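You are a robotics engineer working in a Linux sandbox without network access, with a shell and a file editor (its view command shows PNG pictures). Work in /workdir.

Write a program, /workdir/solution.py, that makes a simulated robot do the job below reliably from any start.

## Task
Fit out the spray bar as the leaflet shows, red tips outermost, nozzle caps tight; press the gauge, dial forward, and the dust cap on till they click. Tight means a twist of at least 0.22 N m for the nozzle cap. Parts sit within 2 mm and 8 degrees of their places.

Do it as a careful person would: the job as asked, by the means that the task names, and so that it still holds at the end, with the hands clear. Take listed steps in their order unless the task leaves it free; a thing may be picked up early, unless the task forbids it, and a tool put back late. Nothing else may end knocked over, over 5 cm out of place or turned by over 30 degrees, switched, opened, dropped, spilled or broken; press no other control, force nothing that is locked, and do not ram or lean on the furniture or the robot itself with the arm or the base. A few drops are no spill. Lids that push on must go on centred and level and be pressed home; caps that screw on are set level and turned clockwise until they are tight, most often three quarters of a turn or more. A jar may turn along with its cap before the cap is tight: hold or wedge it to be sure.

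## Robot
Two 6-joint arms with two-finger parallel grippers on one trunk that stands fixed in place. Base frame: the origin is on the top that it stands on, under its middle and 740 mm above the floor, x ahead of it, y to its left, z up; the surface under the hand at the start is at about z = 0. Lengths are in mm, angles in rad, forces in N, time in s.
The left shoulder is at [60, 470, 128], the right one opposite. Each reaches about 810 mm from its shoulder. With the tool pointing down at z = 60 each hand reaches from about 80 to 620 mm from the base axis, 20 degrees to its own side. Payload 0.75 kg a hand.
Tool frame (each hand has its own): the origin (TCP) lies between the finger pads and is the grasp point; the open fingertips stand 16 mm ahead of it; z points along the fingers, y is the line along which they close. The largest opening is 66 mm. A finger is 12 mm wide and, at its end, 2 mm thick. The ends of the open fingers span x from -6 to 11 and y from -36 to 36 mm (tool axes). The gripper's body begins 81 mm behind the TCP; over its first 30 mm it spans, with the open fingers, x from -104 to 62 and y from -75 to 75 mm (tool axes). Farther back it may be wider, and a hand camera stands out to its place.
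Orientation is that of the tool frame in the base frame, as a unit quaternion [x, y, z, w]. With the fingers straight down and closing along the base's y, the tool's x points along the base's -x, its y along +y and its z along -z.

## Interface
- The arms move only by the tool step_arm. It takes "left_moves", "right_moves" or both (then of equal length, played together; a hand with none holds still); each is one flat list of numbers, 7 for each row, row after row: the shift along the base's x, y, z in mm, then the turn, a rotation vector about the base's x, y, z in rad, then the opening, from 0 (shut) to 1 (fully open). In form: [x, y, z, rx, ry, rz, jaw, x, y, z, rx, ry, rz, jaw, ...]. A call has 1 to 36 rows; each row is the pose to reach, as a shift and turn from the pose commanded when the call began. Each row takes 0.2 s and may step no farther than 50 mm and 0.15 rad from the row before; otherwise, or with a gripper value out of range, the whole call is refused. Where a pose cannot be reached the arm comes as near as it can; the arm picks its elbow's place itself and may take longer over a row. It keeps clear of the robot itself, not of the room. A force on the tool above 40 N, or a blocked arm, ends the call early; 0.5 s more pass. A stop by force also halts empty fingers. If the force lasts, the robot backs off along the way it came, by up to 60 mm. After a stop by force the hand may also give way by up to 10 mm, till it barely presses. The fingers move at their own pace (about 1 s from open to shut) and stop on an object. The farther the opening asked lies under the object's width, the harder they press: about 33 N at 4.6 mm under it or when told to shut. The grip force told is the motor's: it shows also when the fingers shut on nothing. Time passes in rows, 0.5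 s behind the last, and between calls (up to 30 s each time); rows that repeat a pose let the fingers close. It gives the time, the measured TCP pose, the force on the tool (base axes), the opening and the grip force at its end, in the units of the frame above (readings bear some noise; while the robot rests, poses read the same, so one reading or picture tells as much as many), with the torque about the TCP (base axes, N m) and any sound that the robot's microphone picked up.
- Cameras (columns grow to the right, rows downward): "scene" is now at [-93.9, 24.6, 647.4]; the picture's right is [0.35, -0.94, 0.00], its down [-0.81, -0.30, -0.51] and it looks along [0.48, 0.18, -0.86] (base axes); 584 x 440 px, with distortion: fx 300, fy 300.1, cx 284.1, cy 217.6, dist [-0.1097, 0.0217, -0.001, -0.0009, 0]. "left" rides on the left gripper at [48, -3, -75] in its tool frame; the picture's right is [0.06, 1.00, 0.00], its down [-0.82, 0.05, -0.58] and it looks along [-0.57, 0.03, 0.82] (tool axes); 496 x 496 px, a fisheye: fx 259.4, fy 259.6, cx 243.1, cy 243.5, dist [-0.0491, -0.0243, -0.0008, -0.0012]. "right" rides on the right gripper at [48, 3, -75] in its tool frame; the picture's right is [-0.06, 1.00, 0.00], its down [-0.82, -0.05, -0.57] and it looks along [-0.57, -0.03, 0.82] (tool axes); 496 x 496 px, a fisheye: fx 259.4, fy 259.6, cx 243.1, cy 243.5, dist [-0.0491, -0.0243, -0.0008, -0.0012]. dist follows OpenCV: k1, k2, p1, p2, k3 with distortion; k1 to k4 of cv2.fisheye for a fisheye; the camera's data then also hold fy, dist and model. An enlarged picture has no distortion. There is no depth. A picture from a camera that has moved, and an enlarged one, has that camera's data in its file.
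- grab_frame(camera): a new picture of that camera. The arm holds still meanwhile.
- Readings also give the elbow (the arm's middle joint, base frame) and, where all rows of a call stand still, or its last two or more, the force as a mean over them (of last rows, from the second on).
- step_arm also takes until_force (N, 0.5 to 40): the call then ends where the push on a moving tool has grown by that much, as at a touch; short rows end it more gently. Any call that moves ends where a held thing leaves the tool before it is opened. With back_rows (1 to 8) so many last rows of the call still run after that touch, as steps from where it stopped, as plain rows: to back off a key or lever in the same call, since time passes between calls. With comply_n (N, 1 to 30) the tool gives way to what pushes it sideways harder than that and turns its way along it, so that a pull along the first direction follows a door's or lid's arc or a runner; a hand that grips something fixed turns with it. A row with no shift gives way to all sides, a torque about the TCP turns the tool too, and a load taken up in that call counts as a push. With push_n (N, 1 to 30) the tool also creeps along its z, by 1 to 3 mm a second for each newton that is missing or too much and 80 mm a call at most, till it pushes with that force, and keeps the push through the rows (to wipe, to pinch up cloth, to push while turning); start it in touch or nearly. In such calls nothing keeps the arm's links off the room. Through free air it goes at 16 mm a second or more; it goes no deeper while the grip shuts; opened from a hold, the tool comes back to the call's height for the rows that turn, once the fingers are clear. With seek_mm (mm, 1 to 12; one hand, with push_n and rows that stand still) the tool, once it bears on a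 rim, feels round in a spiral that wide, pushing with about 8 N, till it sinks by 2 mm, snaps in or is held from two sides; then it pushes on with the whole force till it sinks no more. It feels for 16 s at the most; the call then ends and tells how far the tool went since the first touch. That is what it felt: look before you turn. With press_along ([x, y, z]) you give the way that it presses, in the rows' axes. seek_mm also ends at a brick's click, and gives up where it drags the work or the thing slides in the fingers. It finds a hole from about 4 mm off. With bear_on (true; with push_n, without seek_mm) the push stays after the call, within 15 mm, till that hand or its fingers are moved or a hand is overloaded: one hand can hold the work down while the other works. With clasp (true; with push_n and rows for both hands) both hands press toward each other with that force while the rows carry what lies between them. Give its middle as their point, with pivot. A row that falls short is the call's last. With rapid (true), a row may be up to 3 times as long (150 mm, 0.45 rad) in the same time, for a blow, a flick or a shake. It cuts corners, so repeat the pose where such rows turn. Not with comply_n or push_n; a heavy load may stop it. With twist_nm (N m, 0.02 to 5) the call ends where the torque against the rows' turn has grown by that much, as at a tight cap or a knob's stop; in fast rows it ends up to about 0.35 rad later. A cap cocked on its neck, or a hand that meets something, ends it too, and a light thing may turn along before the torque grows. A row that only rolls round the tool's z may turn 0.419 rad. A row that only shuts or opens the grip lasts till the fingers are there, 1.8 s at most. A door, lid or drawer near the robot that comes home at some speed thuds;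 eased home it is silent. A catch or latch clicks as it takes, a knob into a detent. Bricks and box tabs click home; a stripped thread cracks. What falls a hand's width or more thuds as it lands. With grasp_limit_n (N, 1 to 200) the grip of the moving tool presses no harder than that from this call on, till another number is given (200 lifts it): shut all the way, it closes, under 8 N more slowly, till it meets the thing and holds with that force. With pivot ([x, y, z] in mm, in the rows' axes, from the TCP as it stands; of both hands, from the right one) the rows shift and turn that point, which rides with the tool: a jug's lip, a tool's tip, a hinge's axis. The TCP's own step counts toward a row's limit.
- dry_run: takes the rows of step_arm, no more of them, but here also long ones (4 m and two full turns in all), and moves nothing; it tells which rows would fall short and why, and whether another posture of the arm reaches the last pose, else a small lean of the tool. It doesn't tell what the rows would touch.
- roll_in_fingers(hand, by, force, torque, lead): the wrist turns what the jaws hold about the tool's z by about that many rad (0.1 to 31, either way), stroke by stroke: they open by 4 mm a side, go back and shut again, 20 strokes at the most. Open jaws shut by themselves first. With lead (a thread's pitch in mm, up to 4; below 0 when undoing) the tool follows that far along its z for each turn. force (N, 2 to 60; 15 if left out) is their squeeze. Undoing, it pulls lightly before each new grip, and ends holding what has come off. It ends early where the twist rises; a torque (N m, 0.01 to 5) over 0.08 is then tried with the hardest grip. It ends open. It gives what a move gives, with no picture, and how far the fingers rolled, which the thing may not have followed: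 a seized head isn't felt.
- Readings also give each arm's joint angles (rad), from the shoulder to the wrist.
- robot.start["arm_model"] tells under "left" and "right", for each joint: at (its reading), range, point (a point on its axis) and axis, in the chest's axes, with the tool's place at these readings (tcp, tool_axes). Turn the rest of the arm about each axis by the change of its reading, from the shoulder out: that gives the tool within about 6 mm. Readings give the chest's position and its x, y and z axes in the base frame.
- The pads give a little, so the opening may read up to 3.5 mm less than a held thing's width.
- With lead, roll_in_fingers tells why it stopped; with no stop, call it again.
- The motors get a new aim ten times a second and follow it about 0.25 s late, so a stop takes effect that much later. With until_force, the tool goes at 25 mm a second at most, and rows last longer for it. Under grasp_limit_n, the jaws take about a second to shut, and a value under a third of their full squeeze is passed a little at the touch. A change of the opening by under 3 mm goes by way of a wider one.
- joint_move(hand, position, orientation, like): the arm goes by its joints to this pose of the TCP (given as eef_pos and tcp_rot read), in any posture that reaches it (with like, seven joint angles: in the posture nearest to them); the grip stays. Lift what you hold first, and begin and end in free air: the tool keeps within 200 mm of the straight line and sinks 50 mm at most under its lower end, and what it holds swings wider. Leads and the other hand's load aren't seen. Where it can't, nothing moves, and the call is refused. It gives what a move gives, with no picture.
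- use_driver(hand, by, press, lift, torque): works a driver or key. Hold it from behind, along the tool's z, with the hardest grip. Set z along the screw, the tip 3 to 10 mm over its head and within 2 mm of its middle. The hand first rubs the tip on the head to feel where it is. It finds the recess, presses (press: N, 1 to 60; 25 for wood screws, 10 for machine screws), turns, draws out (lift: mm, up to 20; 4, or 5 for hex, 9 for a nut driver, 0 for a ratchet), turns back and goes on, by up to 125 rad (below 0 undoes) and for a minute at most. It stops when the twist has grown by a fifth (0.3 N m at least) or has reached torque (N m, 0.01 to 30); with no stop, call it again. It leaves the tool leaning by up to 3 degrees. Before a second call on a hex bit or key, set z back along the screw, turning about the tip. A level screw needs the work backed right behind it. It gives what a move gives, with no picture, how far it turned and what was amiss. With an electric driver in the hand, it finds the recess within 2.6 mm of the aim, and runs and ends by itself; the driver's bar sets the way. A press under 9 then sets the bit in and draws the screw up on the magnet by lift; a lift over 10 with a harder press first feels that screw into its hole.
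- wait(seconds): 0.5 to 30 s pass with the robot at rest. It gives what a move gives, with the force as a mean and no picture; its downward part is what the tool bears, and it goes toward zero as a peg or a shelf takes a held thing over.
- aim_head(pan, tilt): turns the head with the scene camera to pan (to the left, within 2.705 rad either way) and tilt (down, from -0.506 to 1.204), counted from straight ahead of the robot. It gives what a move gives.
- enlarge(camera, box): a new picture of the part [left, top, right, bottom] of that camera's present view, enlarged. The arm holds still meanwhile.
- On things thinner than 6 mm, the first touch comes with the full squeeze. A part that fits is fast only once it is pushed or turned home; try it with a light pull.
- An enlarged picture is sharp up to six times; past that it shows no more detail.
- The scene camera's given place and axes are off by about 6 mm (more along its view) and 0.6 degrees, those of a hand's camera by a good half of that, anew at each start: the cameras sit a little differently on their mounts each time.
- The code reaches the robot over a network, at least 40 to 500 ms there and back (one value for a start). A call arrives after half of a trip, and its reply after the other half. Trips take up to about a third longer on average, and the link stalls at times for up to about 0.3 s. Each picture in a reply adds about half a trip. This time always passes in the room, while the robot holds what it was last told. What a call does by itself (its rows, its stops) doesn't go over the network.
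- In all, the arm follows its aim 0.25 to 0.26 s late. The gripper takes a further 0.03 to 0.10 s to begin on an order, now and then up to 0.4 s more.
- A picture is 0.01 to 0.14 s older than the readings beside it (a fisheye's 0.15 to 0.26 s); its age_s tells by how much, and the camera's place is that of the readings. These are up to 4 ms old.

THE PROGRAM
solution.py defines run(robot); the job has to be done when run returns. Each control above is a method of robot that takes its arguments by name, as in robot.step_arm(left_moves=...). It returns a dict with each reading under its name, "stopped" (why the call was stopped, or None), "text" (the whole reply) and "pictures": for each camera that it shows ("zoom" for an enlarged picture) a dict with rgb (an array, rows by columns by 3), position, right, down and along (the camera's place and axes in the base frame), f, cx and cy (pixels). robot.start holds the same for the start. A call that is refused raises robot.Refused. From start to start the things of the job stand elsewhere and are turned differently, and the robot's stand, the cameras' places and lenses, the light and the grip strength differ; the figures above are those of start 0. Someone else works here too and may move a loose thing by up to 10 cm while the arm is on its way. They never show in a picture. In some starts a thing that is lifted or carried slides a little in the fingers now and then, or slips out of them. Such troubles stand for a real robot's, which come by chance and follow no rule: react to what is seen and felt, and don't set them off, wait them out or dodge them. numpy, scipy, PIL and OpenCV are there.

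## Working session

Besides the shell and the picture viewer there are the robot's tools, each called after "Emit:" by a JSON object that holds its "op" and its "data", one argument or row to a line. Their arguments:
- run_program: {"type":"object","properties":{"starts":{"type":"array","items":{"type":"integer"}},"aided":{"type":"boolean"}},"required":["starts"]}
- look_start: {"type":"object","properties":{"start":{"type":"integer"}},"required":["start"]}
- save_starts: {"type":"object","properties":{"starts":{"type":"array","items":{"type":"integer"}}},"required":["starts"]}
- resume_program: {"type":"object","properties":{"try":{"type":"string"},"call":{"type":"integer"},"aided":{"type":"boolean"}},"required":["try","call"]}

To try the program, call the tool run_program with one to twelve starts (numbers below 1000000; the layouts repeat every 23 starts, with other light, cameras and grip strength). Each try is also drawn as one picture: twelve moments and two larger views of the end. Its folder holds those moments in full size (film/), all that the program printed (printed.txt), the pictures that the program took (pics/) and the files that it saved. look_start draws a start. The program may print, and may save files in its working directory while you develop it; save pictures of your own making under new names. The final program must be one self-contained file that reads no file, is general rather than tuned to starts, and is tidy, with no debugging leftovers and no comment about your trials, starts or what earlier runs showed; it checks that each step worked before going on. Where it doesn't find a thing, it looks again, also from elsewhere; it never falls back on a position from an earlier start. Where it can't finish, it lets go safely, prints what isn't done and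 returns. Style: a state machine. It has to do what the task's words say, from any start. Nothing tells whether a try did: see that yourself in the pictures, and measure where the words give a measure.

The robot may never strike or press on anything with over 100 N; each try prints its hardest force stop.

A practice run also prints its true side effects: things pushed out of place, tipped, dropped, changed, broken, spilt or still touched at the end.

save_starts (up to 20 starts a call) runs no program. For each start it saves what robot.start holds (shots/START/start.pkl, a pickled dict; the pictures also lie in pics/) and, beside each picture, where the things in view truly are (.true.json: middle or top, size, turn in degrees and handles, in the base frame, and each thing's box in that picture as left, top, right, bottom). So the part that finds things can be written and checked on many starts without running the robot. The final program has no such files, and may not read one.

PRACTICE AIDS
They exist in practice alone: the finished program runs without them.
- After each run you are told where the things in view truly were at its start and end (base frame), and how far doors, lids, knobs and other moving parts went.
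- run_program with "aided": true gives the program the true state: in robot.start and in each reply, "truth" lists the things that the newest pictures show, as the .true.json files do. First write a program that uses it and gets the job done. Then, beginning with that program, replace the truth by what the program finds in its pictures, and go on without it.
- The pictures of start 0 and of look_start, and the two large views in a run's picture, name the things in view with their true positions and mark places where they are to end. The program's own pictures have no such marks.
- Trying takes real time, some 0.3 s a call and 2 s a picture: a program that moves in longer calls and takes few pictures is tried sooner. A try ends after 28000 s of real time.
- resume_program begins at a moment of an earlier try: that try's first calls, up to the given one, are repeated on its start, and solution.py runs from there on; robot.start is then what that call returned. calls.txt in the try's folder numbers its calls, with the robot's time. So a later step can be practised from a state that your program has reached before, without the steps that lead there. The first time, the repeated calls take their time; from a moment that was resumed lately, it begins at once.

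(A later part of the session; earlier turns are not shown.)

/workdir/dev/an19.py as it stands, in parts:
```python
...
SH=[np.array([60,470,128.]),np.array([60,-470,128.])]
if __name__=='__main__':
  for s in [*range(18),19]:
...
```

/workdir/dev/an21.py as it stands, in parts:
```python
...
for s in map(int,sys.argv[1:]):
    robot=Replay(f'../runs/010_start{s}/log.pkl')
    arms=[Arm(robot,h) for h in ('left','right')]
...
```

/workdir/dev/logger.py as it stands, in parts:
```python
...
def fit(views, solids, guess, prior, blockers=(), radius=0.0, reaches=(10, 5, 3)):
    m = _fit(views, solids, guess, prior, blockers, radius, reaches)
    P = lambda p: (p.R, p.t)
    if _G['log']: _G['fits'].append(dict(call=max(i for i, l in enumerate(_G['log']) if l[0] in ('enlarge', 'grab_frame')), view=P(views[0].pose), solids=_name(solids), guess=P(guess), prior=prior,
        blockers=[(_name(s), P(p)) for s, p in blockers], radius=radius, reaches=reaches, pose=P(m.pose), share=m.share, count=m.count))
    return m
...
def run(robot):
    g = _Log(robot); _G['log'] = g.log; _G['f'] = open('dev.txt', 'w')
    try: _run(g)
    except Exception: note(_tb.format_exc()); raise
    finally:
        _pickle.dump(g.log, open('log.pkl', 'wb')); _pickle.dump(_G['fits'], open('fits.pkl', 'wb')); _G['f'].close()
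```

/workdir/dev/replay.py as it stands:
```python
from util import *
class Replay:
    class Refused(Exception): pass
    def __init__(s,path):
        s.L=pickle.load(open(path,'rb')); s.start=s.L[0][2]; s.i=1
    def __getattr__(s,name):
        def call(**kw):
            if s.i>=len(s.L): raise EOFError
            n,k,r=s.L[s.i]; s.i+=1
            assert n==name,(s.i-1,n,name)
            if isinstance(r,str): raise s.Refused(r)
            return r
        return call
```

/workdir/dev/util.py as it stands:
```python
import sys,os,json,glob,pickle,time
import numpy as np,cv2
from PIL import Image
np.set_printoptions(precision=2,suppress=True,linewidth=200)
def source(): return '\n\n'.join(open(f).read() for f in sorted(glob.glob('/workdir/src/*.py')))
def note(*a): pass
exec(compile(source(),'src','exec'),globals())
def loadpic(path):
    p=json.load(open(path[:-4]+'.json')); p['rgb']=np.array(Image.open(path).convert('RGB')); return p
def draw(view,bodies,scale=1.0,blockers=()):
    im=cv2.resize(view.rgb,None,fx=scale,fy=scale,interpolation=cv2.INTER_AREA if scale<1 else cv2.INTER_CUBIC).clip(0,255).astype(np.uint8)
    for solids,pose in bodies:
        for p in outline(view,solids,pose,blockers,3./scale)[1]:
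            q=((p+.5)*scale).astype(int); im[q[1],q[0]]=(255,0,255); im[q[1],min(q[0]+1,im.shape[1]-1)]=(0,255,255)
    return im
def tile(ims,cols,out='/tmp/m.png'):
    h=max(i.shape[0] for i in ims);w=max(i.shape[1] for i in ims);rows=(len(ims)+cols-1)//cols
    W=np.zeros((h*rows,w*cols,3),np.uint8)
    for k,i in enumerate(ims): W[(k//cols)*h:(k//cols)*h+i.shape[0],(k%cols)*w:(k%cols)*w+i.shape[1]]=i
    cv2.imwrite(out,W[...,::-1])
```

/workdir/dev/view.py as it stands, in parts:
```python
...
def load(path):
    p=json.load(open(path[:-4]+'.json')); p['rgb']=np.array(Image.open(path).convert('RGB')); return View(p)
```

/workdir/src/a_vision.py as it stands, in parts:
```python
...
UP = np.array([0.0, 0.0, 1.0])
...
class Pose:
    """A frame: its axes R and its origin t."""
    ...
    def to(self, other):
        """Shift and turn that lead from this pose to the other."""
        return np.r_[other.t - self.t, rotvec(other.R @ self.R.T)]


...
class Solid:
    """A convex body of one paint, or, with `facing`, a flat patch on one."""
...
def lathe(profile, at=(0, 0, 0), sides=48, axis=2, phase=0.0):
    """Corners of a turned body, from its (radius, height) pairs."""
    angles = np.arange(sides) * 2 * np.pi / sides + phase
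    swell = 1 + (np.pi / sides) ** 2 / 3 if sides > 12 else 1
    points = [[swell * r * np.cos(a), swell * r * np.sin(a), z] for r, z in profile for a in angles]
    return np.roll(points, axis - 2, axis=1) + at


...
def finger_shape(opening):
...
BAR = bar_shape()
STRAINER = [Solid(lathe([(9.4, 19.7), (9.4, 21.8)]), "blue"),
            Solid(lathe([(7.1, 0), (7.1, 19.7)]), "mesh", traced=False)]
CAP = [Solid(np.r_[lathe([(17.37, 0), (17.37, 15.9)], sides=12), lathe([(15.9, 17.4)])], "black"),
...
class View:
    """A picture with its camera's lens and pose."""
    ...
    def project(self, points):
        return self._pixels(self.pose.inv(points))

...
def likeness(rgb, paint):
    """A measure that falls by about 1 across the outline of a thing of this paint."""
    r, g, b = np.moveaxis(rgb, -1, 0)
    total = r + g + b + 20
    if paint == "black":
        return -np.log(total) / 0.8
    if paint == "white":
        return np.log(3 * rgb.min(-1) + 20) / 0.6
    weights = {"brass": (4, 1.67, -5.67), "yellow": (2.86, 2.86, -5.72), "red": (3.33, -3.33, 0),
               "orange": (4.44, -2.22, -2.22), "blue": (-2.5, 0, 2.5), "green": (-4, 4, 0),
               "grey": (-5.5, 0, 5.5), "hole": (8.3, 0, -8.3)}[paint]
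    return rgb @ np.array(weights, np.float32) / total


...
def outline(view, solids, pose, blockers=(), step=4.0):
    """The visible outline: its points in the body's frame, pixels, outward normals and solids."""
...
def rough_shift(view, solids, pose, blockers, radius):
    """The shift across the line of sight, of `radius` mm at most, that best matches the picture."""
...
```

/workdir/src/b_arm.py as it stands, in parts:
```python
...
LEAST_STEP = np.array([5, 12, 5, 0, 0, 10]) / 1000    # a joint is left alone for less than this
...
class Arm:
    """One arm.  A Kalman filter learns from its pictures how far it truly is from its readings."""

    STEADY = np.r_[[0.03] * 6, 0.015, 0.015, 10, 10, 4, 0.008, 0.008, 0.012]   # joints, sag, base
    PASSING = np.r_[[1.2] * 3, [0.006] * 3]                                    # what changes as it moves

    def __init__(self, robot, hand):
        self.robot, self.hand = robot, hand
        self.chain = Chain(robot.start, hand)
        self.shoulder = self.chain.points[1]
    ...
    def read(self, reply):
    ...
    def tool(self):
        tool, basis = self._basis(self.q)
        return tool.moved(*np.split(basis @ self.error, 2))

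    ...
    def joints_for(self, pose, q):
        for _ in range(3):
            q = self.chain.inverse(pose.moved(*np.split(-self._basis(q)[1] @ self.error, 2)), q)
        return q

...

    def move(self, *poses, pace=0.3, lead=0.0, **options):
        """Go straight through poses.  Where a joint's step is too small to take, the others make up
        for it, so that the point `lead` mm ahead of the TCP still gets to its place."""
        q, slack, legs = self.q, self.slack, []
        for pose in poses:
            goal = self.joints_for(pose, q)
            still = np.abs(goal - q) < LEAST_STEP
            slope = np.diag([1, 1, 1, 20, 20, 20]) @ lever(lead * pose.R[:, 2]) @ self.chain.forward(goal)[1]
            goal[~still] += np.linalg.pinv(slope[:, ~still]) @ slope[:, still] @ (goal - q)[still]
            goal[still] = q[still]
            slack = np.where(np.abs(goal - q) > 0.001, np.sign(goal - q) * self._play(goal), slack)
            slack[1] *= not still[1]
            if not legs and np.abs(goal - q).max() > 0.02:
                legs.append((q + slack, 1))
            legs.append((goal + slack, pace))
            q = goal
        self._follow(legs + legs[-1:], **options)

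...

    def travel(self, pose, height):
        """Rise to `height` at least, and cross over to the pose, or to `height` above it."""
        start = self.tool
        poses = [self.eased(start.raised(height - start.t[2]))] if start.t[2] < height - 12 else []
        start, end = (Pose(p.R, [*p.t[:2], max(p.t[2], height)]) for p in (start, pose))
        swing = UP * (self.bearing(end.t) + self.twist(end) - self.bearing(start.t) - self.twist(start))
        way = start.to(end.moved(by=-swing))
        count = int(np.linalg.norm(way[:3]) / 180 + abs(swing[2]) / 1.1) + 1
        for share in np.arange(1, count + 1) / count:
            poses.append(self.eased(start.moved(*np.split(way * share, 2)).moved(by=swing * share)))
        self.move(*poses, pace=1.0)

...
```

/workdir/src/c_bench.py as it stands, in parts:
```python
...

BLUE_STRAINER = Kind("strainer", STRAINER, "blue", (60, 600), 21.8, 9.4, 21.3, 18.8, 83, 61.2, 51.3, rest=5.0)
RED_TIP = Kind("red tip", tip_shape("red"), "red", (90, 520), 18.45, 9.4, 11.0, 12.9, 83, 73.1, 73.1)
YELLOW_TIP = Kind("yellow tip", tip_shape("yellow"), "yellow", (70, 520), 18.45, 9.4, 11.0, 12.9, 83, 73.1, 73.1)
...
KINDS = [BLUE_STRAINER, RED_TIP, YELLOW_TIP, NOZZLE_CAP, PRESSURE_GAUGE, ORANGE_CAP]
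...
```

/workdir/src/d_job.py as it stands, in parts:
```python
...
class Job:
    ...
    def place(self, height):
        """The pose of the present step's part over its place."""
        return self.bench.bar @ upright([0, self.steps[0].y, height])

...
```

```bash
cd /workdir && cat runs/011_start0/dev.txt && echo ---- && cat runs/011_start8/dev.txt
```

```text
  0     0 STATE begin strainer
  5     6 STATE calibrate strainer
  7     9 fingers [1.23 1.82 3.39] 0.99
  8     9 bar [ 10.34 -16.04  -0.6 ] [ 0.06 -1.64 -1.66] 0.81 285
  9     9 bar [-0.09  0.29  0.24] [ 0.01 -0.11  0.01] 0.83 193
 12    17 fingers [ 0.75  0.93 -3.45] 0.89
 13    17 bar [  1.15 -21.45  -8.69] [-1.88  0.12  1.95] 0.79 294
 14    17 bar [-0.04 -0.37  0.7 ] [0.16 0.07 0.09] 0.77 135
 15    22 STATE choose strainer
 16    22 plan left [124.85 229.87   5.  ] 11.30 0.00 -75.00
 16    22 STATE inspect strainer
 18    28 part [124.94 226.47   5.38] [ 0.08 -3.4   0.38] [0.23 3.47] 1.00 49
 18    28 STATE grasp strainer
 21    31 part [124.09 226.02   6.4 ] [-0.85 -0.45  1.02] [ 0.25 -0.89] 0.98 94
 23    35 grasp miss [ 0.25 -0.79  0.74  0.    0.    0.  ]
 24    37 opening 17.90 12.50
 25    39 STATE offer strainer
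 27    43 held [-1.36  0.07 31.92] [-0.22  0.21  0.16] 0.96 55
 27    43 bar [0.41 0.1  1.56] [ 0.42 -0.38 -0.18] 0.71 276
 27    43 offset [ -0.37  -0.88 114.63] [ 0.9  -0.06 74.95]
 29    45 held [-1.23  0.05 31.79] [-0.07  0.04 -0.36] 0.96 48
 29    45 bar [-0.24 -0.27  0.18] [-0.    0.06  0.09] 0.71 260
 29    45 offset [ 0.24  0.13 81.74] [ 0.45 -0.13 75.83]
 29    45 STATE insert strainer
 30    48 inserted [-0.76  0.95 61.83] [1.1, -1.6, 16.5]
 31    48 held [-1.21  0.05 31.67] [ 0.05 -0.19  0.53] 0.98 46
 31    48 bar [0.04 0.08 0.18] [ 0.12 -0.06  0.  ] 0.71 218
 31    48 offset [-0.84  0.81 61.82] [ 0.53 -0.29 75.03]
 31    48 STATE check strainer
 36    53 bar [-0.1   0.05  0.25] [-0.12 -0.12 -0.04] 0.71 271
 36    53 check [-0.54  0.53 54.02] 0.46 0.86 42
 37    56 STATE choose red tip
 38    56 plan left [201.22 157.67   0.  ] 13.90 0.00 -60.00
 38    56 STATE inspect red tip
 40    61 part [204.13 155.76  -1.2 ] [ 2.91 -1.91 -1.2 ] [ 0.38 -0.95] 1.00 53
 40    61 STATE grasp red tip
 43    65 part [204.77 154.15  -3.04] [ 0.64 -1.61 -1.85] [ 1.54 -0.05] 0.70 74
 46    70 grasp miss [-0.31 -0.54  0.6   0.   -0.01  0.  ]
 47    71 opening 17.90 13.10
----
  0     0 STATE begin strainer
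  5     6 STATE calibrate strainer
  7     9 fingers [ 5.1  -0.66 -2.86] 0.98
  8     9 bar [ 9.17  1.27 -1.23] [-2.7   3.26  5.69] 0.80 298
  9     9 bar [ 0.65  0.39 -0.61] [-0.15  0.15 -0.03] 0.87 149
 12    17 fingers [ 0.12 -2.8  -1.3 ] 1.00
 13    17 bar [14.45 11.57 19.25] [ 4.05  2.61 -0.44] 0.75 246
 14    17 bar [ 0.52 -0.4   0.97] [0.22 0.13 0.05] 0.73 147
 15    22 STATE choose strainer
 16    22 plan left [148.63 277.66   5.  ] 11.21 0.00 -60.00
 16    22 STATE inspect strainer
 18    27 part [149.71 281.32   4.69] [ 1.09  3.66 -0.31] [0.08 4.69] 1.00 47
 18    27 STATE grasp strainer
 21    31 part [150.8  280.75   5.42] [ 1.09 -0.56  0.73] [ 0.1  -2.31] 0.98 93
 25    36 grasp miss [-0.46  0.7   0.5  -0.    0.01  0.  ]
 26    39 opening 17.90 12.50
 27    40 STATE offer strainer
 29    44 held [-0.43 -0.09 31.64] [-0.11 -0.1  -0.3 ] 0.95 56
 29    44 bar [ 1.04 -0.67  1.32] [0.04 0.26 0.01] 0.74 281
 29    44 offset [ -1.78  -0.97 114.45] [ 0.72 -0.53 60.24]
 38    55 held [-0.4  -0.08 31.59] [-0.07 -0.1  -0.49] 0.98 49
 38    55 bar [0.63 0.01 0.51] [0.15 0.14 0.05] 0.72 245
 38    55 offset [-0.59  0.46 79.43] [-0.14  1.94 63.37]
 38    55 STATE insert strainer
 39    57 inserted [ 0.98  0.05 62.01] [3.0, -0.3, 20.4]
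 40    57 held [-0.36 -0.09 31.54] [ 0.04 -0.09 -0.73] 1.00 44
 40    57 bar [0.01 0.14 0.16] [ 0.02  0.04 -0.06] 0.72 226
 40    57 offset [ 0.97 -0.11 61.91] [ 0.15  0.14 62.32]
 40    57 STATE check strainer
 45    62 bar [-0.3  -1.11  0.4 ] [-0.18 -0.05  0.  ] 0.71 264
 45    62 check [-0.67 -0.74 58.29] 0.53 0.83 38
 46    66 STATE choose red tip
 47    66 plan left [201.94 162.54   0.  ] 13.23 0.00 -105.00
 47    66 STATE inspect red tip
 49    72 part [200.47 163.6   -0.46] [-1.46  1.06 -0.46] [0.18 3.71] 0.98 53
 49    72 STATE grasp red tip
 52    78 part [204.4  165.04   1.22] [3.93 1.44 1.68] [0.15 0.1 ] 0.89 99
 57    85 grasp miss [-0.63 -0.41  0.2  -0.01 -0.01 -0.01]
 58    87 opening 11.80 13.30
 59    89 STATE offer red tip
 61    91 held [-0.47 -0.06 22.98] [ 0.05 -0.1  -0.08] 0.98 62
 61    91 bar [ 0.1  -0.04  0.31] [0.09 0.06 0.04] 0.73 281
 61    91 offset [  1.11  -5.25 127.16] [-0.5  -0.29 28.88]
 63    94 held [-0.35 -0.01 22.85] [-0.09  0.13  1.09] 1.00 50
 63    94 bar [0.26 0.17 0.37] [ 0.08 -0.02  0.05] 0.73 242
 63    94 offset [ 0.05 -0.14 84.16] [-0.03 -0.36 28.69]
 63    94 STATE insert red tip
 64    96 inserted [ 0.26  0.84 74.42] [2.3, -3.3, 16.0]
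 65    96 held [-0.34  0.03 22.8 ] [-0.24  0.2  -0.02] 0.91 43
 65    96 bar [0.24 0.04 0.14] [ 0.07  0.06 -0.03] 0.72 227
 65    96 offset [ 0.07  0.81 74.37] [ 0.2  -0.18 28.6 ]
 65    96 STATE check red tip
 70   101 bar [-0.31 -0.57  0.14] [-0.08 -0.03 -0.09] 0.75 278
 70   101 check [-0.61  0.89 77.23] 0.98 0.81 47
 71   104 STATE choose strainer
 72   104 plan left [228.61 405.45   5.  ] 11.20 0.00 -15.00
 72   104 STATE inspect strainer
 74   108 part [230.42 404.53   4.94] [ 1.81 -0.93 -0.06] [0.1  7.61] 1.00 46
 74   108 STATE grasp strainer
 77   112 part [230.92 404.08   5.02] [ 0.5  -0.45  0.08] [0.13 0.73] 0.98 94
 84   121 grasp miss [-0.2  -0.18  1.28 -0.   -0.   -0.01]
 85   123 opening 17.90 12.50
 86   125 STATE offer strainer
 88   128 held [-0.06  0.04 32.56] [-0.11 -0.1   0.47] 0.96 52
 88   128 bar [-0.92  0.45  0.27] [ 0.   -0.14 -0.01] 0.76 296
 88   128 offset [  2.58   3.74 110.2 ] [ 1.3   0.2  14.25]
 97   139 held [-0.05  0.03 32.53] [ 0.01 -0.02  0.2 ] 0.94 46
 97   139 bar [ 0.   -0.01  0.08] [-0.06  0.05 -0.  ] 0.78 281
 97   139 offset [ 0.88 -1.1  84.42] [ 0.64 -0.1  13.81]
 99   141 held [ 0.1   0.04 32.4 ] [-0.02  0.15 -0.31] 0.94 45
 99   141 bar [-0.03  0.08  0.19] [ 0.04  0.08 -0.  ] 0.77 267
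 99   141 offset [-0.08 -0.29 82.5 ] [ 0.77  0.11 14.11]
 99   141 STATE insert strainer
100   143 inserted [-0.63 -0.52 61.19] [1.8, -2.9, 10.8]
101   143 held [-0.07  0.05 32.45] [-0.05 -0.63  0.11] 1.00 42
101   143 bar [-0.03 -0.09  0.09] [0.05 0.02 0.06] 0.76 233
101   143 offset [-0.43 -0.46 61.07] [ 0.39 -0.64 14.01]
101   143 STATE check strainer
106   149 bar [-0.42 -0.1   0.26] [ 0.01 -0.12 -0.06] 0.79 296
106   149 check [-0.31 -0.77 54.77] 0.62 0.91 42
107   152 STATE choose yellow tip
108   152 plan left [117.29  -9.93   0.  ] 13.88 0.00 -90.00
108   152 STATE inspect yellow tip
110   158 part [116.25 -12.27  -1.46] [-1.04 -2.34 -1.46] [ 0.47 -2.65] 1.00 52
110   158 STATE grasp yellow tip
113   162 part [116.29 -11.91   0.96] [0.03 0.36 2.42] [ 0.33 -0.26] 0.97 108
118   169 grasp miss [-0.78 -0.12  0.63 -0.   -0.    0.  ]
119   171 opening 11.80 13.80
120   173 STATE offer yellow tip
122   177 held [ 0.32  0.04 22.65] [-0.09 -0.24 -0.66] 1.00 65
122   177 bar [-0.32  0.42  0.18] [-0.05 -0.03  0.07] 0.76 307
122   177 offset [  1.94  -4.73 133.09] [-0.11 -2.05 90.86]
131   189 held [ 0.44  0.02 22.51] [ 0.14  0.05 -0.04] 1.00 52
131   189 bar [0.04 0.11 0.04] [0.08 0.05 0.01] 0.78 259
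131   189 offset [-0.93  1.3  83.59] [-0.39  0.58 90.95]
134   192 held [ 0.46 -0.01 22.51] [0.03 0.03 0.19] 1.00 51
134   192 bar [ 0.04 -0.06 -0.09] [-0.03  0.07 -0.1 ] 0.77 264
134   192 offset [ 0.33  0.41 83.09] [-0.95  0.06 90.46]
134   192 STATE insert yellow tip
135   194 inserted [-0.57  0.77 75.1 ] [2.6, -2.1, 14.3]
136   194 held [-0.07 -0.03 23.3 ] [ 0.15 -0.41  0.14] 0.85 41
136   194 bar [0.03 0.23 0.13] [-0.02 -0.06 -0.08] 0.75 242
136   194 offset [-0.09  0.55 74.19] [-0.74 -0.17 90.63]
136   194 STATE check yellow tip
141   199 bar [-0.42 -0.5  -0.12] [ 0.03 -0.17  0.05] 0.78 289
141   199 check [-0.41  0.64 76.1 ] 0.37 0.75 46
142   202 STATE choose 
142   202 STATE finish 
```

```bash
cd /workdir
cat > dev/fv.py <<'E'
from util import *
def solids_of(n):
    if n=='BAR': return BAR
    if isinstance(n,str): return [k.shape for k in KINDS if k.name==n][0]
    return finger_shape(n)
class Run:
    def __init__(s,d):
        d=d if os.path.isdir(d) else '/workdir/runs/'+d
        s.L=pickle.load(open(d+'/log.pkl','rb')); s.F=pickle.load(open(d+'/fits.pkl','rb'))
    def pic(s,c): return list(s.L[c][2]['pictures'].values())[0] if s.L[c][0]=='enlarge' else s.L[c][2]['pictures'][s.L[c][1]['camera']]
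    def fits(s,c): return [f for f in s.F if f['call']==c]
    def args(s,f): return dict(views=[View(s.pic(f['call']),Pose(*f['view']))],solids=solids_of(f['solids']),guess=Pose(*f['guess']),prior=f['prior'],blockers=[(solids_of(n),Pose(*p)) for n,p in f['blockers']],radius=f['radius'],reaches=f['reaches'])
    def image(s,c,scale=1.,over=True):
        im=cv2.resize(s.pic(c)['rgb'],None,fx=scale,fy=scale,interpolation=cv2.INTER_AREA if scale<1 else cv2.INTER_CUBIC).copy()
        best={}
        for f in s.fits(c):
            if f['solids'] not in best or f['share']*f['count']>best[f['solids']]['share']*best[f['solids']]['count']: best[f['solids']]=f
        for f in best.values() if over else []:
            a=s.args(f)
            for p in outline(a['views'][0],a['solids'],Pose(*f['pose']),a['blockers'],4./scale)[1]:
                q=((p+.5)*scale).astype(int); im[q[1],q[0]]=(255,0,255); im[q[1],min(q[0]+1,im.shape[1]-1)]=(0,255,255)
        cv2.putText(im,str(c),(4,16),0,.5,(255,255,255),1)
        return im
if __name__=='__main__':
    ims=[];scale=float(os.environ.get('S',1));R=None
    for a in sys.argv[1:]:
        if 'start' in a: R=Run(a)
        else: ims.append(R.image(int(a.rstrip('n')),scale,not a.endswith('n')))
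    tile(ims,int(os.environ.get('C',3)))
E
cd dev && python3 fv.py 011_start0 43 29 31 011_start8 52 45 70
```

```text
(no output)
```

View /tmp/m.png

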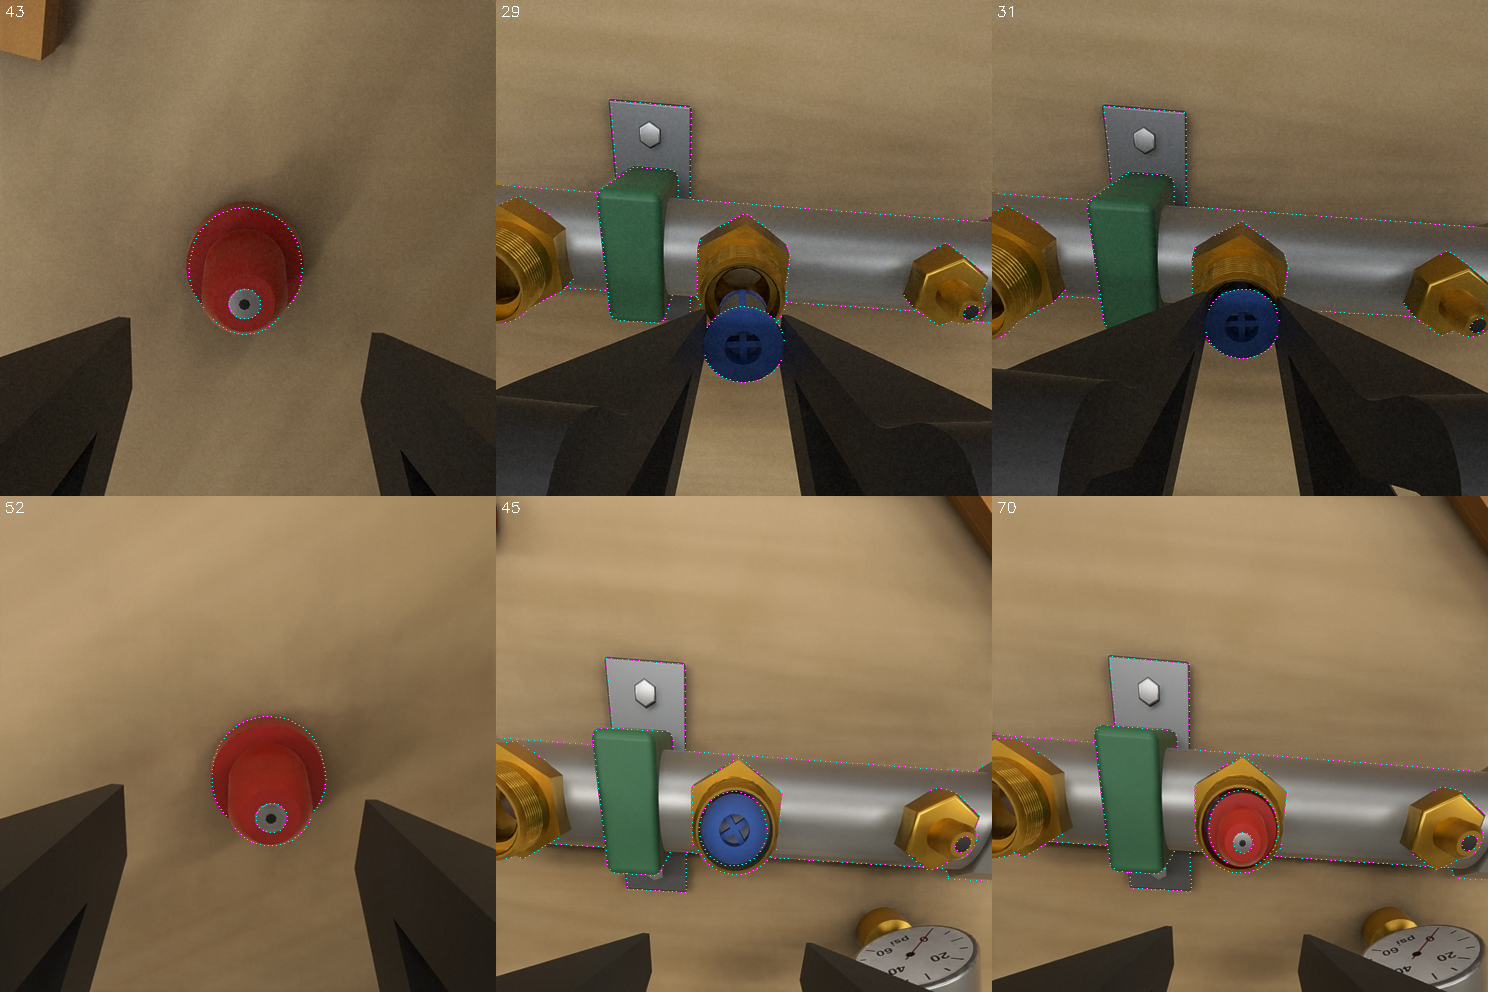

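```bash
cd /workdir/dev && cat > an22.py <<'E'
from fv import *
R=Run('011_start0'); f=R.fits(43)[0]; a=R.args(f); v=a['views'][0]
x=245
print(np.c_[np.arange(196,214),v.rgb[196:214,x-1:x+2].mean(1),likeness(v.rgb[196:214,x-1:x+2].mean(1),'red')])
print(rough_shift(v,a['solids'],a['guess'],a['blockers'],a['radius']))
for re in [(),(10,),(10,5),(16,),(16,10,5,3),(20,12,8,5,3)]:
    if not re: continue
    a['reaches']=re; m=fit(**a); print(re,m.pose.t,np.degrees(m.pose.lean),m.share)
ims=[cv2.resize(v.rgb[180:350,160:330].astype(np.uint8),None,fx=3,fy=3,interpolation=0)]
l=likeness(v.rgb,'red')[180:350,160:330]; ims.append(cv2.resize(np.dstack([np.clip(l*110,0,255).astype(np.uint8)]*3),None,fx=3,fy=3,interpolation=0))
R=Run('011_start8'); v=View(R.pic(45))
ims.append(cv2.resize(v.rgb[270:400,180:310].astype(np.uint8),None,fx=4,fy=4,interpolation=0))
tile(ims,3)
E
python3 an22.py
```

```text
[[196.    92.    75.    55.     0.23]
 [197.    89.33  73.33  54.     0.23]
 [198.    84.67  69.    51.     0.23]
 [199.    85.67  68.67  50.33   0.25]
 [200.    88.    68.33  50.67   0.29]
 [201.    82.33  51.67  36.33   0.54]
 [202.    79.67  40.    26.67   0.79]
 [203.    82.    39.33  25.     0.85]
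 [204.    84.    41.33  26.33   0.83]
 [205.    84.67  39.33  26.     0.89]
 [206.    87.    39.33  26.     0.92]
 [207.    89.    37.67  25.     1.  ]
 [208.    94.    36.    24.33   1.11]
 [209.   101.67  30.67  22.33   1.35]
 [210.   109.33  29.33  24.     1.46]
 [211.   110.    26.67  23.     1.54]
 [212.   109.33  27.67  23.     1.51]
 [213.   107.33  26.33  22.     1.54]]
[-0.19 -0.72  0.19]
(10,) [204.4  154.66  -1.87] 1.182276872940798 0.5963302752293578
(10, 5) [204.74 154.21  -2.97] 1.4903124866296307 0.7129629629629629
(16,) [204.56 154.46  -2.55] 1.1758700599164713 0.6605504587155964
(16, 10, 5, 3) [204.77 154.14  -3.05] 1.557009669568253 0.7102803738317757
(20, 12, 8, 5, 3) [204.76 154.16  -2.97] 1.580965900526115 0.7075471698113207
```

View /tmp/m.png

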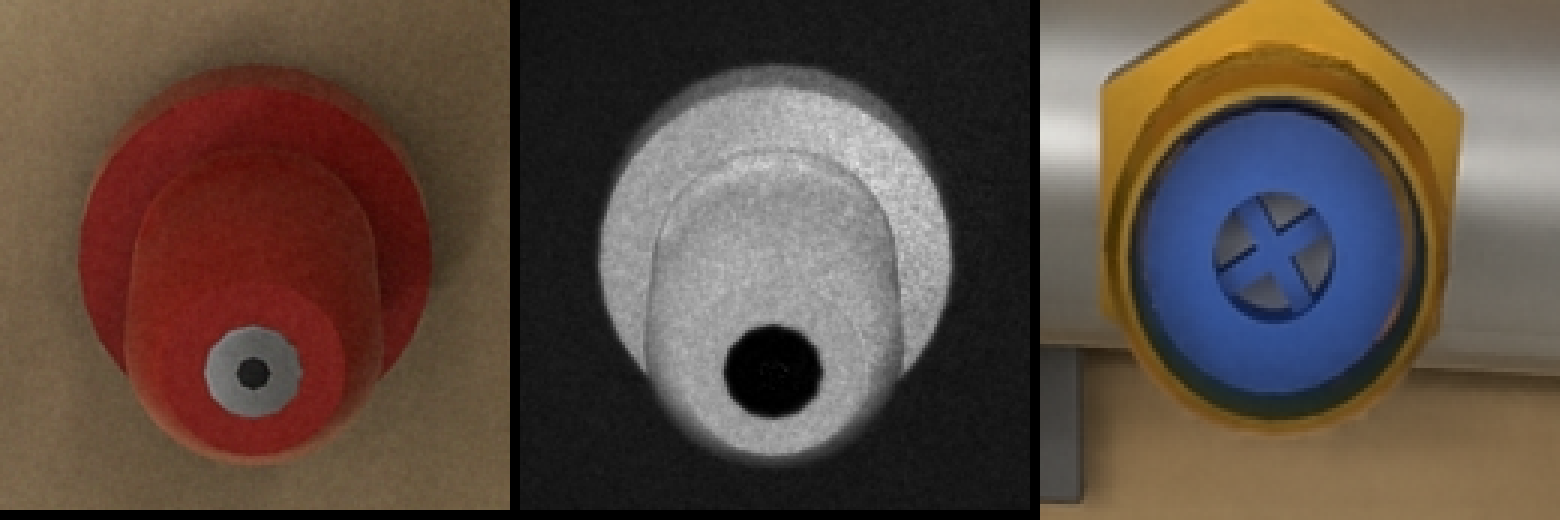

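```bash
cd /workdir/dev && cat > an23.py <<'E'
from replay import *
robot=Replay('../runs/'+sys.argv[1]+'/log.pkl')
_trim=Arm.trim;_move=Arm.move;state={'on':False}
def trim(s,pose,across=.6,along=2.,lead=0.):
    state['on']=True; print('trim at',robot.i,across,along,lead); r=_trim(s,pose,across,along,lead); state['on']=False; print('   ->',r); return r
def move(s,*poses,**k):
    q0=s.q.copy(); sl0=s.slack.copy(); goal=s.joints_for(poses[-1],s.q); _move(s,*poses,**k)
    if state['on']:
        l=k.get('lead',0); print('   miss',poses[-1]([0,0,l])-s.tool([0,0,l]),'rot',(1000*s.tool.to(poses[-1])[3:]).round(),'| want',(1000*(goal-q0)).round(1),'got',(1000*(s.q-q0)).round(1),'slack',(1000*s.slack).round())
Arm.trim=trim;Arm.move=move
try: run(robot)
except (EOFError,AssertionError): pass
E
python3 an23.py 011_start8
```

```text
trim at 22 1.5 4 0.0
   miss [ 0.96 -1.36  1.22] rot [ 0. -0. -7.] | want [  9.   30.2  11.2  -7.1 -47.3  14.8] got [  9.5  27.8  18.5  -6.4 -52.1  21.9] slack [ 1. 13. -0. -2.  1. -2.]
   miss [ 1.34 -1.25  1.5 ] rot [-1.  1. -7.] | want [-0.5  2.4 -7.3 -0.7  4.8 -7.1] got [ 3.4  1.1  0.2 -2.1 -0.5  4.6] slack [-2. -1. -7. -1.  4. -2.]
   miss [ 0.26 -0.03  0.45] rot [-0.  7.  2.] | want [ -3.9   1.4  -7.5   1.4   5.3 -11.8] got [ 2.8 -0.2 -4.3 -6.2  0.3 -2.2] slack [-2.  0. -7.  1.  4. -2.]
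   -> True
trim at 25 1.0 1.5 12
   miss [-0.55  0.67  0.5 ] rot [-2.  7.  2.] | want [ -6.4  31.   15.    8.  -42.6  -9.8] got [  0.3  34.4  13.9  -1.9 -46.3   1. ] slack [-2. 10.  7.  2.  0. -2.]
   -> True
trim at 30 0.6 2.5 31.642828371699906
   miss [-1.29 -2.45  1.28] rot [-10.   1.  -8.] | want [ -14.3   30.8   76.5   12.4 -116.2  -14.6] got [ -16.7   34.1   77.9    3.8 -115.5   -6.3] slack [ 1. 12.  6.  2. -4. -2.]
   miss [-0.47 -0.25  2.59] rot [ -2.  -7. -11.] | want [ 2.6 -3.5 -0.7  8.5 -1.3 -8.2] got [-1.4  4.9 -0.9 12.3 -3.3 -2.3] slack [ 2. -5.  6.  2. -3.  1.]
   miss [0.78 0.25 2.64] rot [  0. -11. -14.] | want [ 4.1 -8.5  0.4 -3.7  1.8 -5.8] got [ 0.7 -0.6  1.   4.6  1.3  1.1] slack [ 1.  1.  5. -0.  3. -0.]
   miss [0.67 0.36 2.72] rot [  0. -11. -14.] | want [ 3.4 -7.9 -0.5 -8.3  0.5 -6.9] got [ 0.   0.6 -0.3  0.  -0.3  0. ] slack [ 1. -1.  6. -2. -4. -0.]
   miss [0.57 0.37 2.81] rot [  0. -11. -14.] | want [ 3.3 -8.5 -0.1 -8.4  0.7 -6.9] got [-0.2  0.4 -0.1  0.  -0.3 -0.2] slack [ 1. -0.  6. -2. -4. -0.]
   miss [-0.14 -0.11  2.99] rot [  0. -11. -14.] | want [ 3.6 -8.9  0.  -8.4  0.9 -6.7] got [-2.6  1.  -0.4 -0.  -0.4 -2.6] slack [ 2. -1.  6. -2. -4.  2.]
   miss [ 0.1  -0.24  2.93] rot [ 16. -28. -38.] | want [ 6.1 -9.9  0.5 -8.3  1.2 -4.1] got [-16.2   0.4  -0.2  24.2   2.   -1.4] slack [-2. -0.  6.  2.  4.  2.]
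   miss [-0.01 -0.48  3.15] rot [ 18. -30. -44.] | want [ 22.4 -10.4   0.8 -32.6  -0.9  -2.7] got [-2.9  0.2  0.7  3.1 -0.7  1.9] slack [-1. -0.  6.  2.  4. -0.]
   -> False
trim at 53 1.5 4 0.0
   miss [-0.65  0.04  3.25] rot [-5. -2. -6.] | want [-22.1  15.1  14.8   5.2 -42.4 -21.5] got [-23.5  25.4  13.6   4.7 -46.5 -16.5] slack [-0.  6.  7.  2.  1. -2.]
   -> True
trim at 54 1.0 1.5 12
   miss [-0.27 -1.06  3.8 ] rot [-3. -2. -5.] | want [  1.5  26.   22.4   0.7 -53.5  -5.1] got [ -1.   34.3  26.6   1.6 -62.1  -3.4] slack [1. 8. 2. 2. 4. 2.]
   miss [-0.31  0.55  4.23] rot [  5.  -3. -11.] | want [ 2.6 -8.3 -4.2 -1.   8.6 -1.7] got [-0.5  0.7  0.9  5.6 -8.8  1.5] slack [ 1. -1.  2.  2.  2.  0.]
   miss [ 0.21 -1.44  1.57] rot [-12. -12. -12.] | want [ 3.1 -9.  -5.  -6.6 17.4 -3.2] got [ -1.3   0.1 -11.6  -0.7  31.3   0.5] slack [ 2. -0. -7. -2.  4. -0.]
   miss [-0.47 -0.57  0.2 ] rot [-13. -13. -12.] | want [  4.4  -9.1   6.5  -5.9 -13.9  -3.7] got [-1.3  0.8 -7.   1.4  7.7 -1.7] slack [ 2. -1. -6.  2.  2.  1.]
   -> True
trim at 62 0.6 2.5 22.980980297494142
   miss [-0.43  0.   -1.36] rot [-1.  9. -8.] | want [  -9.2   43.5  106.8    0.  -140.3   -2.1] got [  -5.7   38.   108.4   -6.7 -143.    11.6] slack [-2. 15.  5.  2. -1. -2.]
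   -> True
trim at 78 1.5 4 0.0
   miss [ 1.02 -0.44  2.3 ] rot [ 3. -3. -5.] | want [  4.7  29.6   5.4  -3.  -41.2  15.1] got [  0.3  33.4  12.    1.9 -49.7  12.2] slack [ 1.  9.  1.  2.  4. -2.]
   -> True
trim at 79 1.0 1.5 12
   miss [1.48 0.13 2.75] rot [ 3. -5. -4.] | want [  4.5  26.7  12.5  -4.9 -41.    2.9] got [  2.4  33.3  18.9   1.2 -49.9   0.6] slack [-1.  7.  1.  1.  4. -2.]
   miss [ 2.16 -0.52  2.33] rot [ -2. -11.  -4.] | want [ 2.  -6.6 -6.3 -6.1  8.9  2.3] got [ 1.2  0.6 -2.4 -3.9  8.2  4. ] slack [-2. -1. -7. -2.  4. -2.]
   miss [-0.73  0.43  1.7 ] rot [ 2.  1. -4.] | want [ 0.8 -7.2 -4.  -2.2  0.6 -1.7] got [ 0.2 -0.3 -2.5 -0.3 -9.4  0.3] slack [-2.  0. -4. -1. -4. -2.]
   miss [-0.46  0.68  1.59] rot [-0. -0. -4.] | want [ 0.7 -6.9 -1.5 -1.9 10.  -2. ] got [ 3.4  0.6 -1.  -2.1  2.5  4.8] slack [-2. -1. -3.  1.  4. -2.]
   miss [ 0.9 -0.6  1.5] rot [-4. -8. -6.] | want [-2.7 -7.5 -0.4  0.2  7.4 -6.8] got [-3.3  0.  -0.4 -0.9  8.7 -0.5] slack [ 2. -0. -3. -2. -2. -1.]
   miss [-0.15 -0.22  1.28] rot [-3. -4. -6.] | want [ 0.6 -7.6 -0.   1.1 -1.2 -6.3] got [ 0.9  0.3 -1.2 -0.9 -3.1  1.4] slack [ 1. -0. -2.  2. -4. -2.]
   -> True
trim at 89 0.6 2.5 32.55863452029109
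   miss [0.48 0.7  2.04] rot [-8. -7. -2.] | want [   5.8   15.4   74.8   10.3 -111.     1.4] got [   7.8   26.8   67.2   10.5 -103.6    5.9] slack [-1.  6.  7.  2. -4. -2.]
   miss [0.86 0.05 1.42] rot [-15. -11.   1.] | want [ -2.2 -10.9   7.1   0.   -7.2  -4.7] got [ 0.3  2.3 -5.1 -1.1 10.1 -2.9] slack [-1. -2. -7. -2.  4.  1.]
   miss [ 0.18 -0.49  4.77] rot [-8. -3.  0.] | want [ -2.5 -13.1  12.2   1.1 -17.3  -1.9] got [ -1.2  -2.9  15.7  -1.9 -22.5   0.2] slack [ -0. -17.   3.  -2.   2.   1.]
   miss [-0.83  0.87  4.85] rot [-2.  3.  1.] | want [ -1.4 -10.1  -3.7   3.1   5.3  -2.1] got [ 0.7 -0.7  1.2 -0.6 -9.   0.5] slack [-1.  1.  2.  2.  4.  1.]
   miss [-0.52  1.07  4.85] rot [-2.  3.  1.] | want [-2.  -9.3 -5.   3.7 14.3 -2.7] got [ 1.  -0.2  0.2  0.  -0.1  0.9] slack [-2.  0.  2.  2.  4. -0.]
   miss [ 0.62 -0.28  1.75] rot [-12.  -5.   1.] | want [-3.  -9.  -5.3  3.7 14.4 -3.7] got [  0.4   0.2 -11.2  -0.8  23.8  -0. ] slack [-2. -0. -7. -2.  4. -0.]
   miss [-0.76  0.22 -1.67] rot [-13.  -3.   1.] | want [-3.5 -9.2  5.8  4.6 -9.3 -3.6] got [ -0.8  -0.8 -11.1  -1.9  10.6   0.6] slack [-1.  1. -2. -1. -1. -1.]
   miss [-0.88  1.11 -1.47] rot [-11.  -1.   3.] | want [ -2.7  -8.3  16.9   6.5 -19.9  -4.3] got [ 1.4  0.5 -0.1 -0.2 -3.3 -0.7] slack [-2. -1.  7.  2. -4. -0.]
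   -> False
trim at 98 0.6 2.5 32.53412962770719
   miss [-0.01  0.21  0.48] rot [-13.  -2.   3.] | want [ -4.9  -8.6  16.5   8.1 -16.1  -4.8] got [-0.   0.4  6.3  0.4 -3.8 -0.5] slack [-1. -0.  5.  1. -1.  0.]
   -> True
trim at 114 1.5 4 0.0
   miss [1.84 0.12 2.28] rot [ 1. -5.  4.] | want [ -5.2  18.6  -2.3   3.6 -12.    2.9] got [ -3.6  21.    1.8   9.2 -18.5  -1.2] slack [-2. 19. -7. -2.  0. -0.]
   miss [0.39 1.01 2.59] rot [5. 2. 5.] | want [-1.7 -2.4 -4.1 -5.6  6.6  4.1] got [-0.1  0.6  0.1 -6.8 -6.   0.8] slack [-1. -1. -7. -2.  4. -1.]
   -> True
trim at 116 1.0 1.5 12
   miss [-1.2  -1.68  3.1 ] rot [-5.  8.  8.] | want [ -1.6  21.   17.1   1.3 -32.7   3.3] got [ -0.9  23.1  24.8  -8.  -39.2  -0.4] slack [-1. 20. -0.  2.  2. -1.]
   miss [ 0.23 -1.65  0.91] rot [-10.  -0.   3.] | want [-0.7 -2.1 -7.7  9.2  6.5  3.8] got [-0.2  0.8 -9.4  7.9 15.5  1.5] slack [-0. -1. -7.  1. -1. -2.]
   miss [-0.77 -0.14  0.63] rot [-2. -1.  3.] | want [-0.4 -2.9  1.7  1.3 -9.   2.2] got [-2.2 -0.7  0.2  1.5 -7.7 -3. ] slack [ 2.  1. -7. -0. -4.  2.]
   -> True
trim at 123 0.6 2.5 22.646299592914133
   miss [ 3.11 -2.15 -0.09] rot [-6.  1. -5.] | want [ -23.2   32.7  132.2   33.3 -166.5  -32. ] got [ -17.8   25.1  142.3   28.4 -164.4  -19.8] slack [-2. 17. -3.  2. -4. -2.]
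   miss [ 0.07 -1.02  1.5 ] rot [11.  4. -2.] | want [ -5.3   8.2 -10.7   4.9  -1.9 -12.4] got [ -9.6   0.2   5.5   9.6 -21.1 -16.2] slack [ 2. -0. -7. -2.  1.  2.]
   miss [ 2.01 -1.46  1.7 ] rot [11. -6. -3.] | want [  4.2   8.1 -16.3  -4.7  19.2   3.7] got [-1.4 -0.   0.9  8.2  5.9 -4.2] slack [ 2.  0. -7. -2.  2.  2.]
   miss [ 0.94 -1.44  0.92] rot [ 9.  0. -1.] | want [  5.6   8.1 -17.2 -12.9  13.3   7.9] got [ 1.4 -0.5 -2.2 -6.4  0.2  1.9] slack [ 2.  0. -7. -2. -4. -0.]
   miss [-0.6   0.2   0.22] rot [17.  6. -1.] | want [  4.2   8.7 -15.   -6.5  13.1   6. ] got [-0.7 -0.7 -1.6  0.8 -7.7 -1.2] slack [ 2.  1. -7.  2.  2.  1.]
   miss [-0.57  1.45 -0.26] rot [19.  6. -1.] | want [  4.9   9.4 -13.5  -7.3  20.8   7.2] got [ 1.5  1.1 -3.2  1.4  0.5  1.1] slack [-0. -1. -4.  2.  4. -0.]
   miss [ 0.28  1.17 -0.5 ] rot [19.  0.  1.] | want [  3.3   8.3 -10.3  -8.7  20.3   6. ] got [-1.5  0.2 -1.1  4.8  5.1 -5. ] slack [ 1. -0.  7. -2.  4.  2.]
   miss [ 0.78 -1.44 -0.48] rot [ 7. -2. -1.] | want [  4.8   8.1  -9.2 -13.5  15.3  11.1] got [ 0.3 -0.   0.  -7.  10.2  5.3] slack [ 1.  0.  7.  1. -4. -1.]
   -> False
trim at 132 0.6 2.5 22.510346941834
   miss [-0.54 -0.36 -0.22] rot [11. 10.  9.] | want [  5.6  10.1 -11.5  -9.3   8.1   8. ] got [ 4.   0.3  0.9 -9.6 -9.1 -2.7] slack [ 1. -0.  7.  2. -4.  2.]
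   miss [-0.34 -0.37 -0.02] rot [11. 10.  5.] | want [  1.5   9.9 -12.4   0.3  17.1  10.7] got [ 0.4 -0.2  1.1  0.  -1.   4.3] slack [ 1.  0.  7.  2. -3.  2.]
   -> True
```

```bash
cd /workdir && python3 - <<'E'
import pickle
L=pickle.load(open('runs/011_start8/log.pkl','rb'))
print(L[135][2].keys()); print(L[135][2]['text']); print(L[135][2]['pictures'].keys())
s=open('src/b_arm.py').read()
s=s.replace("def move(self, *poses, pace=0.3, lead=0.0, **options):","def move(self, *poses, pace=0.3, lead=0.0, least=LEAST_STEP, **options):")
s=s.replace("still = np.abs(goal - q) < LEAST_STEP","still = np.abs(goal - q) < least")
s=s.replace("np.diag([1, 1, 1, 20, 20, 20])","np.diag([1, 1, 0.15, 20, 20, 20])")
a=s.index("    def trim("); b=s.index("    def travel(")
s=s[:a]+'''    def trim(self, pose, across, along, lead=0.0):
        """Move till the point `lead` mm ahead of the TCP rests this near its place."""
        for _ in range(6):
            miss = pose([0, 0, lead]) - self.tool([0, 0, lead])
            level = abs(miss[2]) < along and np.linalg.norm(self.tool.to(pose)[3:]) < 0.03
            if level and np.hypot(*miss[:2]) < across:
                break
            self.move(pose, lead=lead, least=LEAST_STEP * (1 if level else 0.35))

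'''+s[b:]
open('src/b_arm.py','w').write(s)

s=open('src/a_vision.py').read()
s=s.replace('''    return rgb @ np.array(weights, np.float32) / total
''','''    return np.minimum(rgb @ np.array(weights, np.float32) / total, 1.05 if paint == "red" else 9)
''')
s=s.replace('''            Solid(lathe([(7.1, 0), (7.1, 19.7)]), "mesh", traced=False)]''','''            Solid(lathe([(4.4, 21.8)]), "hole", facing=UP),
            Solid(lathe([(7.1, 0), (7.1, 19.7)]), "mesh", traced=False)]''')
open('src/a_vision.py','w').write(s)
s=open('src/c_bench.py').read()
s=s.replace("21.3, 18.8, 83, 61.2, 51.3","21.3, 18.8, 83, 61.2, 52.3").replace("9.4, 11.0, 12.9, 83, 73.1, 73.1","9.4, 12.0, 12.9, 83, 73.0, 74.3")
open('src/c_bench.py','w').write(s)
E
cd dev && cat > an24.py <<'E'
from fv import *
ims=[]
for d in sys.argv[1:]:
  R=Run(d)
  for f in R.F:
    if f['solids'] in('red tip','yellow tip','strainer'):
        a=R.args(f); m=fit(**a); v=a['views'][0]
        c=v.project(m.pose(UP*15)).astype(int)
        print(f['call'],f['solids'],'dist %.0f'%np.linalg.norm(m.pose.t-v.pose.t),'z old %.2f new %.2f'%(f['pose'][1][2],m.pose.t[2]),'share %.2f %.2f'%(f['share'],m.share),'lean %.1f'%np.degrees(m.pose.lean))
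        ims.append(draw(v,[(a['solids'],m.pose)],2,a['blockers'])[max(2*c[1]-125,0):2*c[1]+125,max(2*c[0]-125,0):2*c[0]+125])
tile(ims,7)
E
python3 an24.py 011_start0 011_start8
```

```text
dict_keys(['stopped', 'text', 'clock', 'left_eef_pos', 'left_tcp_rot', 'left_wrist_force', 'left_moment', 'left_opening', 'left_grip_force', 'left_joint angles', 'left_elbow', 'right_eef_pos', 'right_tcp_rot', 'right_wrist_force', 'right_moment', 'right_opening', 'right_grip_force', 'right_joint angles', 'right_elbow', "left joints allow a turn about the tool's z of", 'chest position', 'chest axes', 'head pan, tilt', 'truth', 'pictures'])
clock: 193.7
left_eef_pos: [300.5, 189.2, 99.5]
left_tcp_rot: [-0.056, 0.998, -0.02, -0.029]
left_wrist_force: [2.6, -2.1, 14.3]
left_moment: [0.31, 0.29, -0.07]
left_opening: 11.8
left_grip_force: 13.5
left_joint angles: [0.826, 0.124, 0.0, 1.859, 0.077, 1.169, 0.908]
left_elbow: [124.9, 399.9, 417.9]
right_eef_pos: [286.6, -424.8, 310.7]
right_tcp_rot: [0.0, 0.999, 0.046, 0.023]
right_wrist_force: [-0.4, 0.1, 0.2]
right_moment: [-0.01, 0.03, -0.01]
right_opening: 40.0
right_grip_force: 0.1
right_joint angles: [0.122, -0.424, 0.0, 1.714, 0.087, 1.796, 0.143]
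right_elbow: [-8.8, -478.0, 425.9]
left joints allow a turn about the tool's z of: [3.84, -2.094]
chest position: [-0.1, 0.2, 128.0]
chest axes: [[1.0, 0.0, 0.0001], [0.0, 1.0, 0.0001], [-0.0001, -0.0001, 1.0]]
head pan, tilt: [0.15, 0.951]
dict_keys([])
18 strainer dist 228 z old 5.38 new 5.68 share 1.00 0.97 lean 0.1
21 strainer dist 140 z old 6.40 new 6.35 share 0.98 0.93 lean 0.3
27 strainer dist 120 z old 116.10 new 116.12 share 0.96 0.88 lean 1.1
29 strainer dist 119 z old 81.90 new 82.03 share 0.96 0.85 lean 0.7
31 strainer dist 119 z old 61.95 new 62.09 share 0.98 0.88 lean 0.8
36 strainer dist 154 z old 54.02 new 54.18 share 0.86 0.76 lean 0.3
40 red tip dist 234 z old -1.20 new -0.99 share 1.00 1.00 lean 0.4
43 red tip dist 135 z old -3.04 new 1.13 share 0.70 0.84 lean 0.3
18 strainer dist 226 z old 4.69 new 4.57 share 1.00 0.99 lean 0.0
21 strainer dist 133 z old 5.42 new 5.40 share 0.98 0.93 lean 0.1
29 strainer dist 112 z old 115.73 new 115.72 share 0.95 0.78 lean 0.8
38 strainer dist 112 z old 79.90 new 79.97 share 0.98 0.85 lean 2.2
40 strainer dist 112 z old 62.05 new 62.10 share 1.00 0.84 lean 0.5
45 strainer dist 150 z old 58.29 new 53.24 share 0.83 0.70 lean 0.1
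49 red tip dist 225 z old -0.46 new -0.43 share 0.98 0.98 lean 0.2
52 red tip dist 131 z old 1.22 new 1.22 share 0.89 0.90 lean 0.2
61 red tip dist 104 z old 127.43 new 127.49 share 0.98 0.98 lean 0.5
63 red tip dist 104 z old 84.49 new 84.56 share 1.00 1.00 lean 0.4
65 red tip dist 104 z old 74.48 new 74.58 share 0.91 0.94 lean 0.4
70 red tip dist 124 z old 77.23 new 76.83 share 0.81 0.78 lean 1.1
74 strainer dist 229 z old 4.94 new 4.90 share 1.00 0.93 lean 0.0
77 strainer dist 132 z old 5.02 new 5.01 share 0.98 0.86 lean 0.1
88 strainer dist 113 z old 110.48 new 110.51 share 0.96 0.81 lean 1.4
97 strainer dist 113 z old 84.50 new 84.57 share 0.94 0.83 lean 0.8
99 strainer dist 113 z old 82.65 new 82.63 share 0.94 0.84 lean 0.9
101 strainer dist 113 z old 61.14 new 61.28 share 1.00 0.79 lean 0.6
106 strainer dist 149 z old 54.77 new 54.07 share 0.91 0.74 lean 0.1
110 yellow tip dist 218 z old -1.46 new -1.46 share 1.00 1.00 lean 0.5
113 yellow tip dist 129 z old 0.96 new 0.96 share 0.97 0.97 lean 0.3
122 yellow tip dist 104 z old 133.29 new 133.29 share 1.00 1.00 lean 1.8
131 yellow tip dist 104 z old 83.62 new 83.62 share 1.00 1.00 lean 0.6
134 yellow tip dist 104 z old 83.01 new 83.01 share 1.00 1.00 lean 0.8
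136 yellow tip dist 104 z old 74.31 new 74.31 share 0.85 0.85 lean 0.7
141 yellow tip dist 128 z old 76.10 new 76.10 share 0.75 0.75 lean 0.4
```

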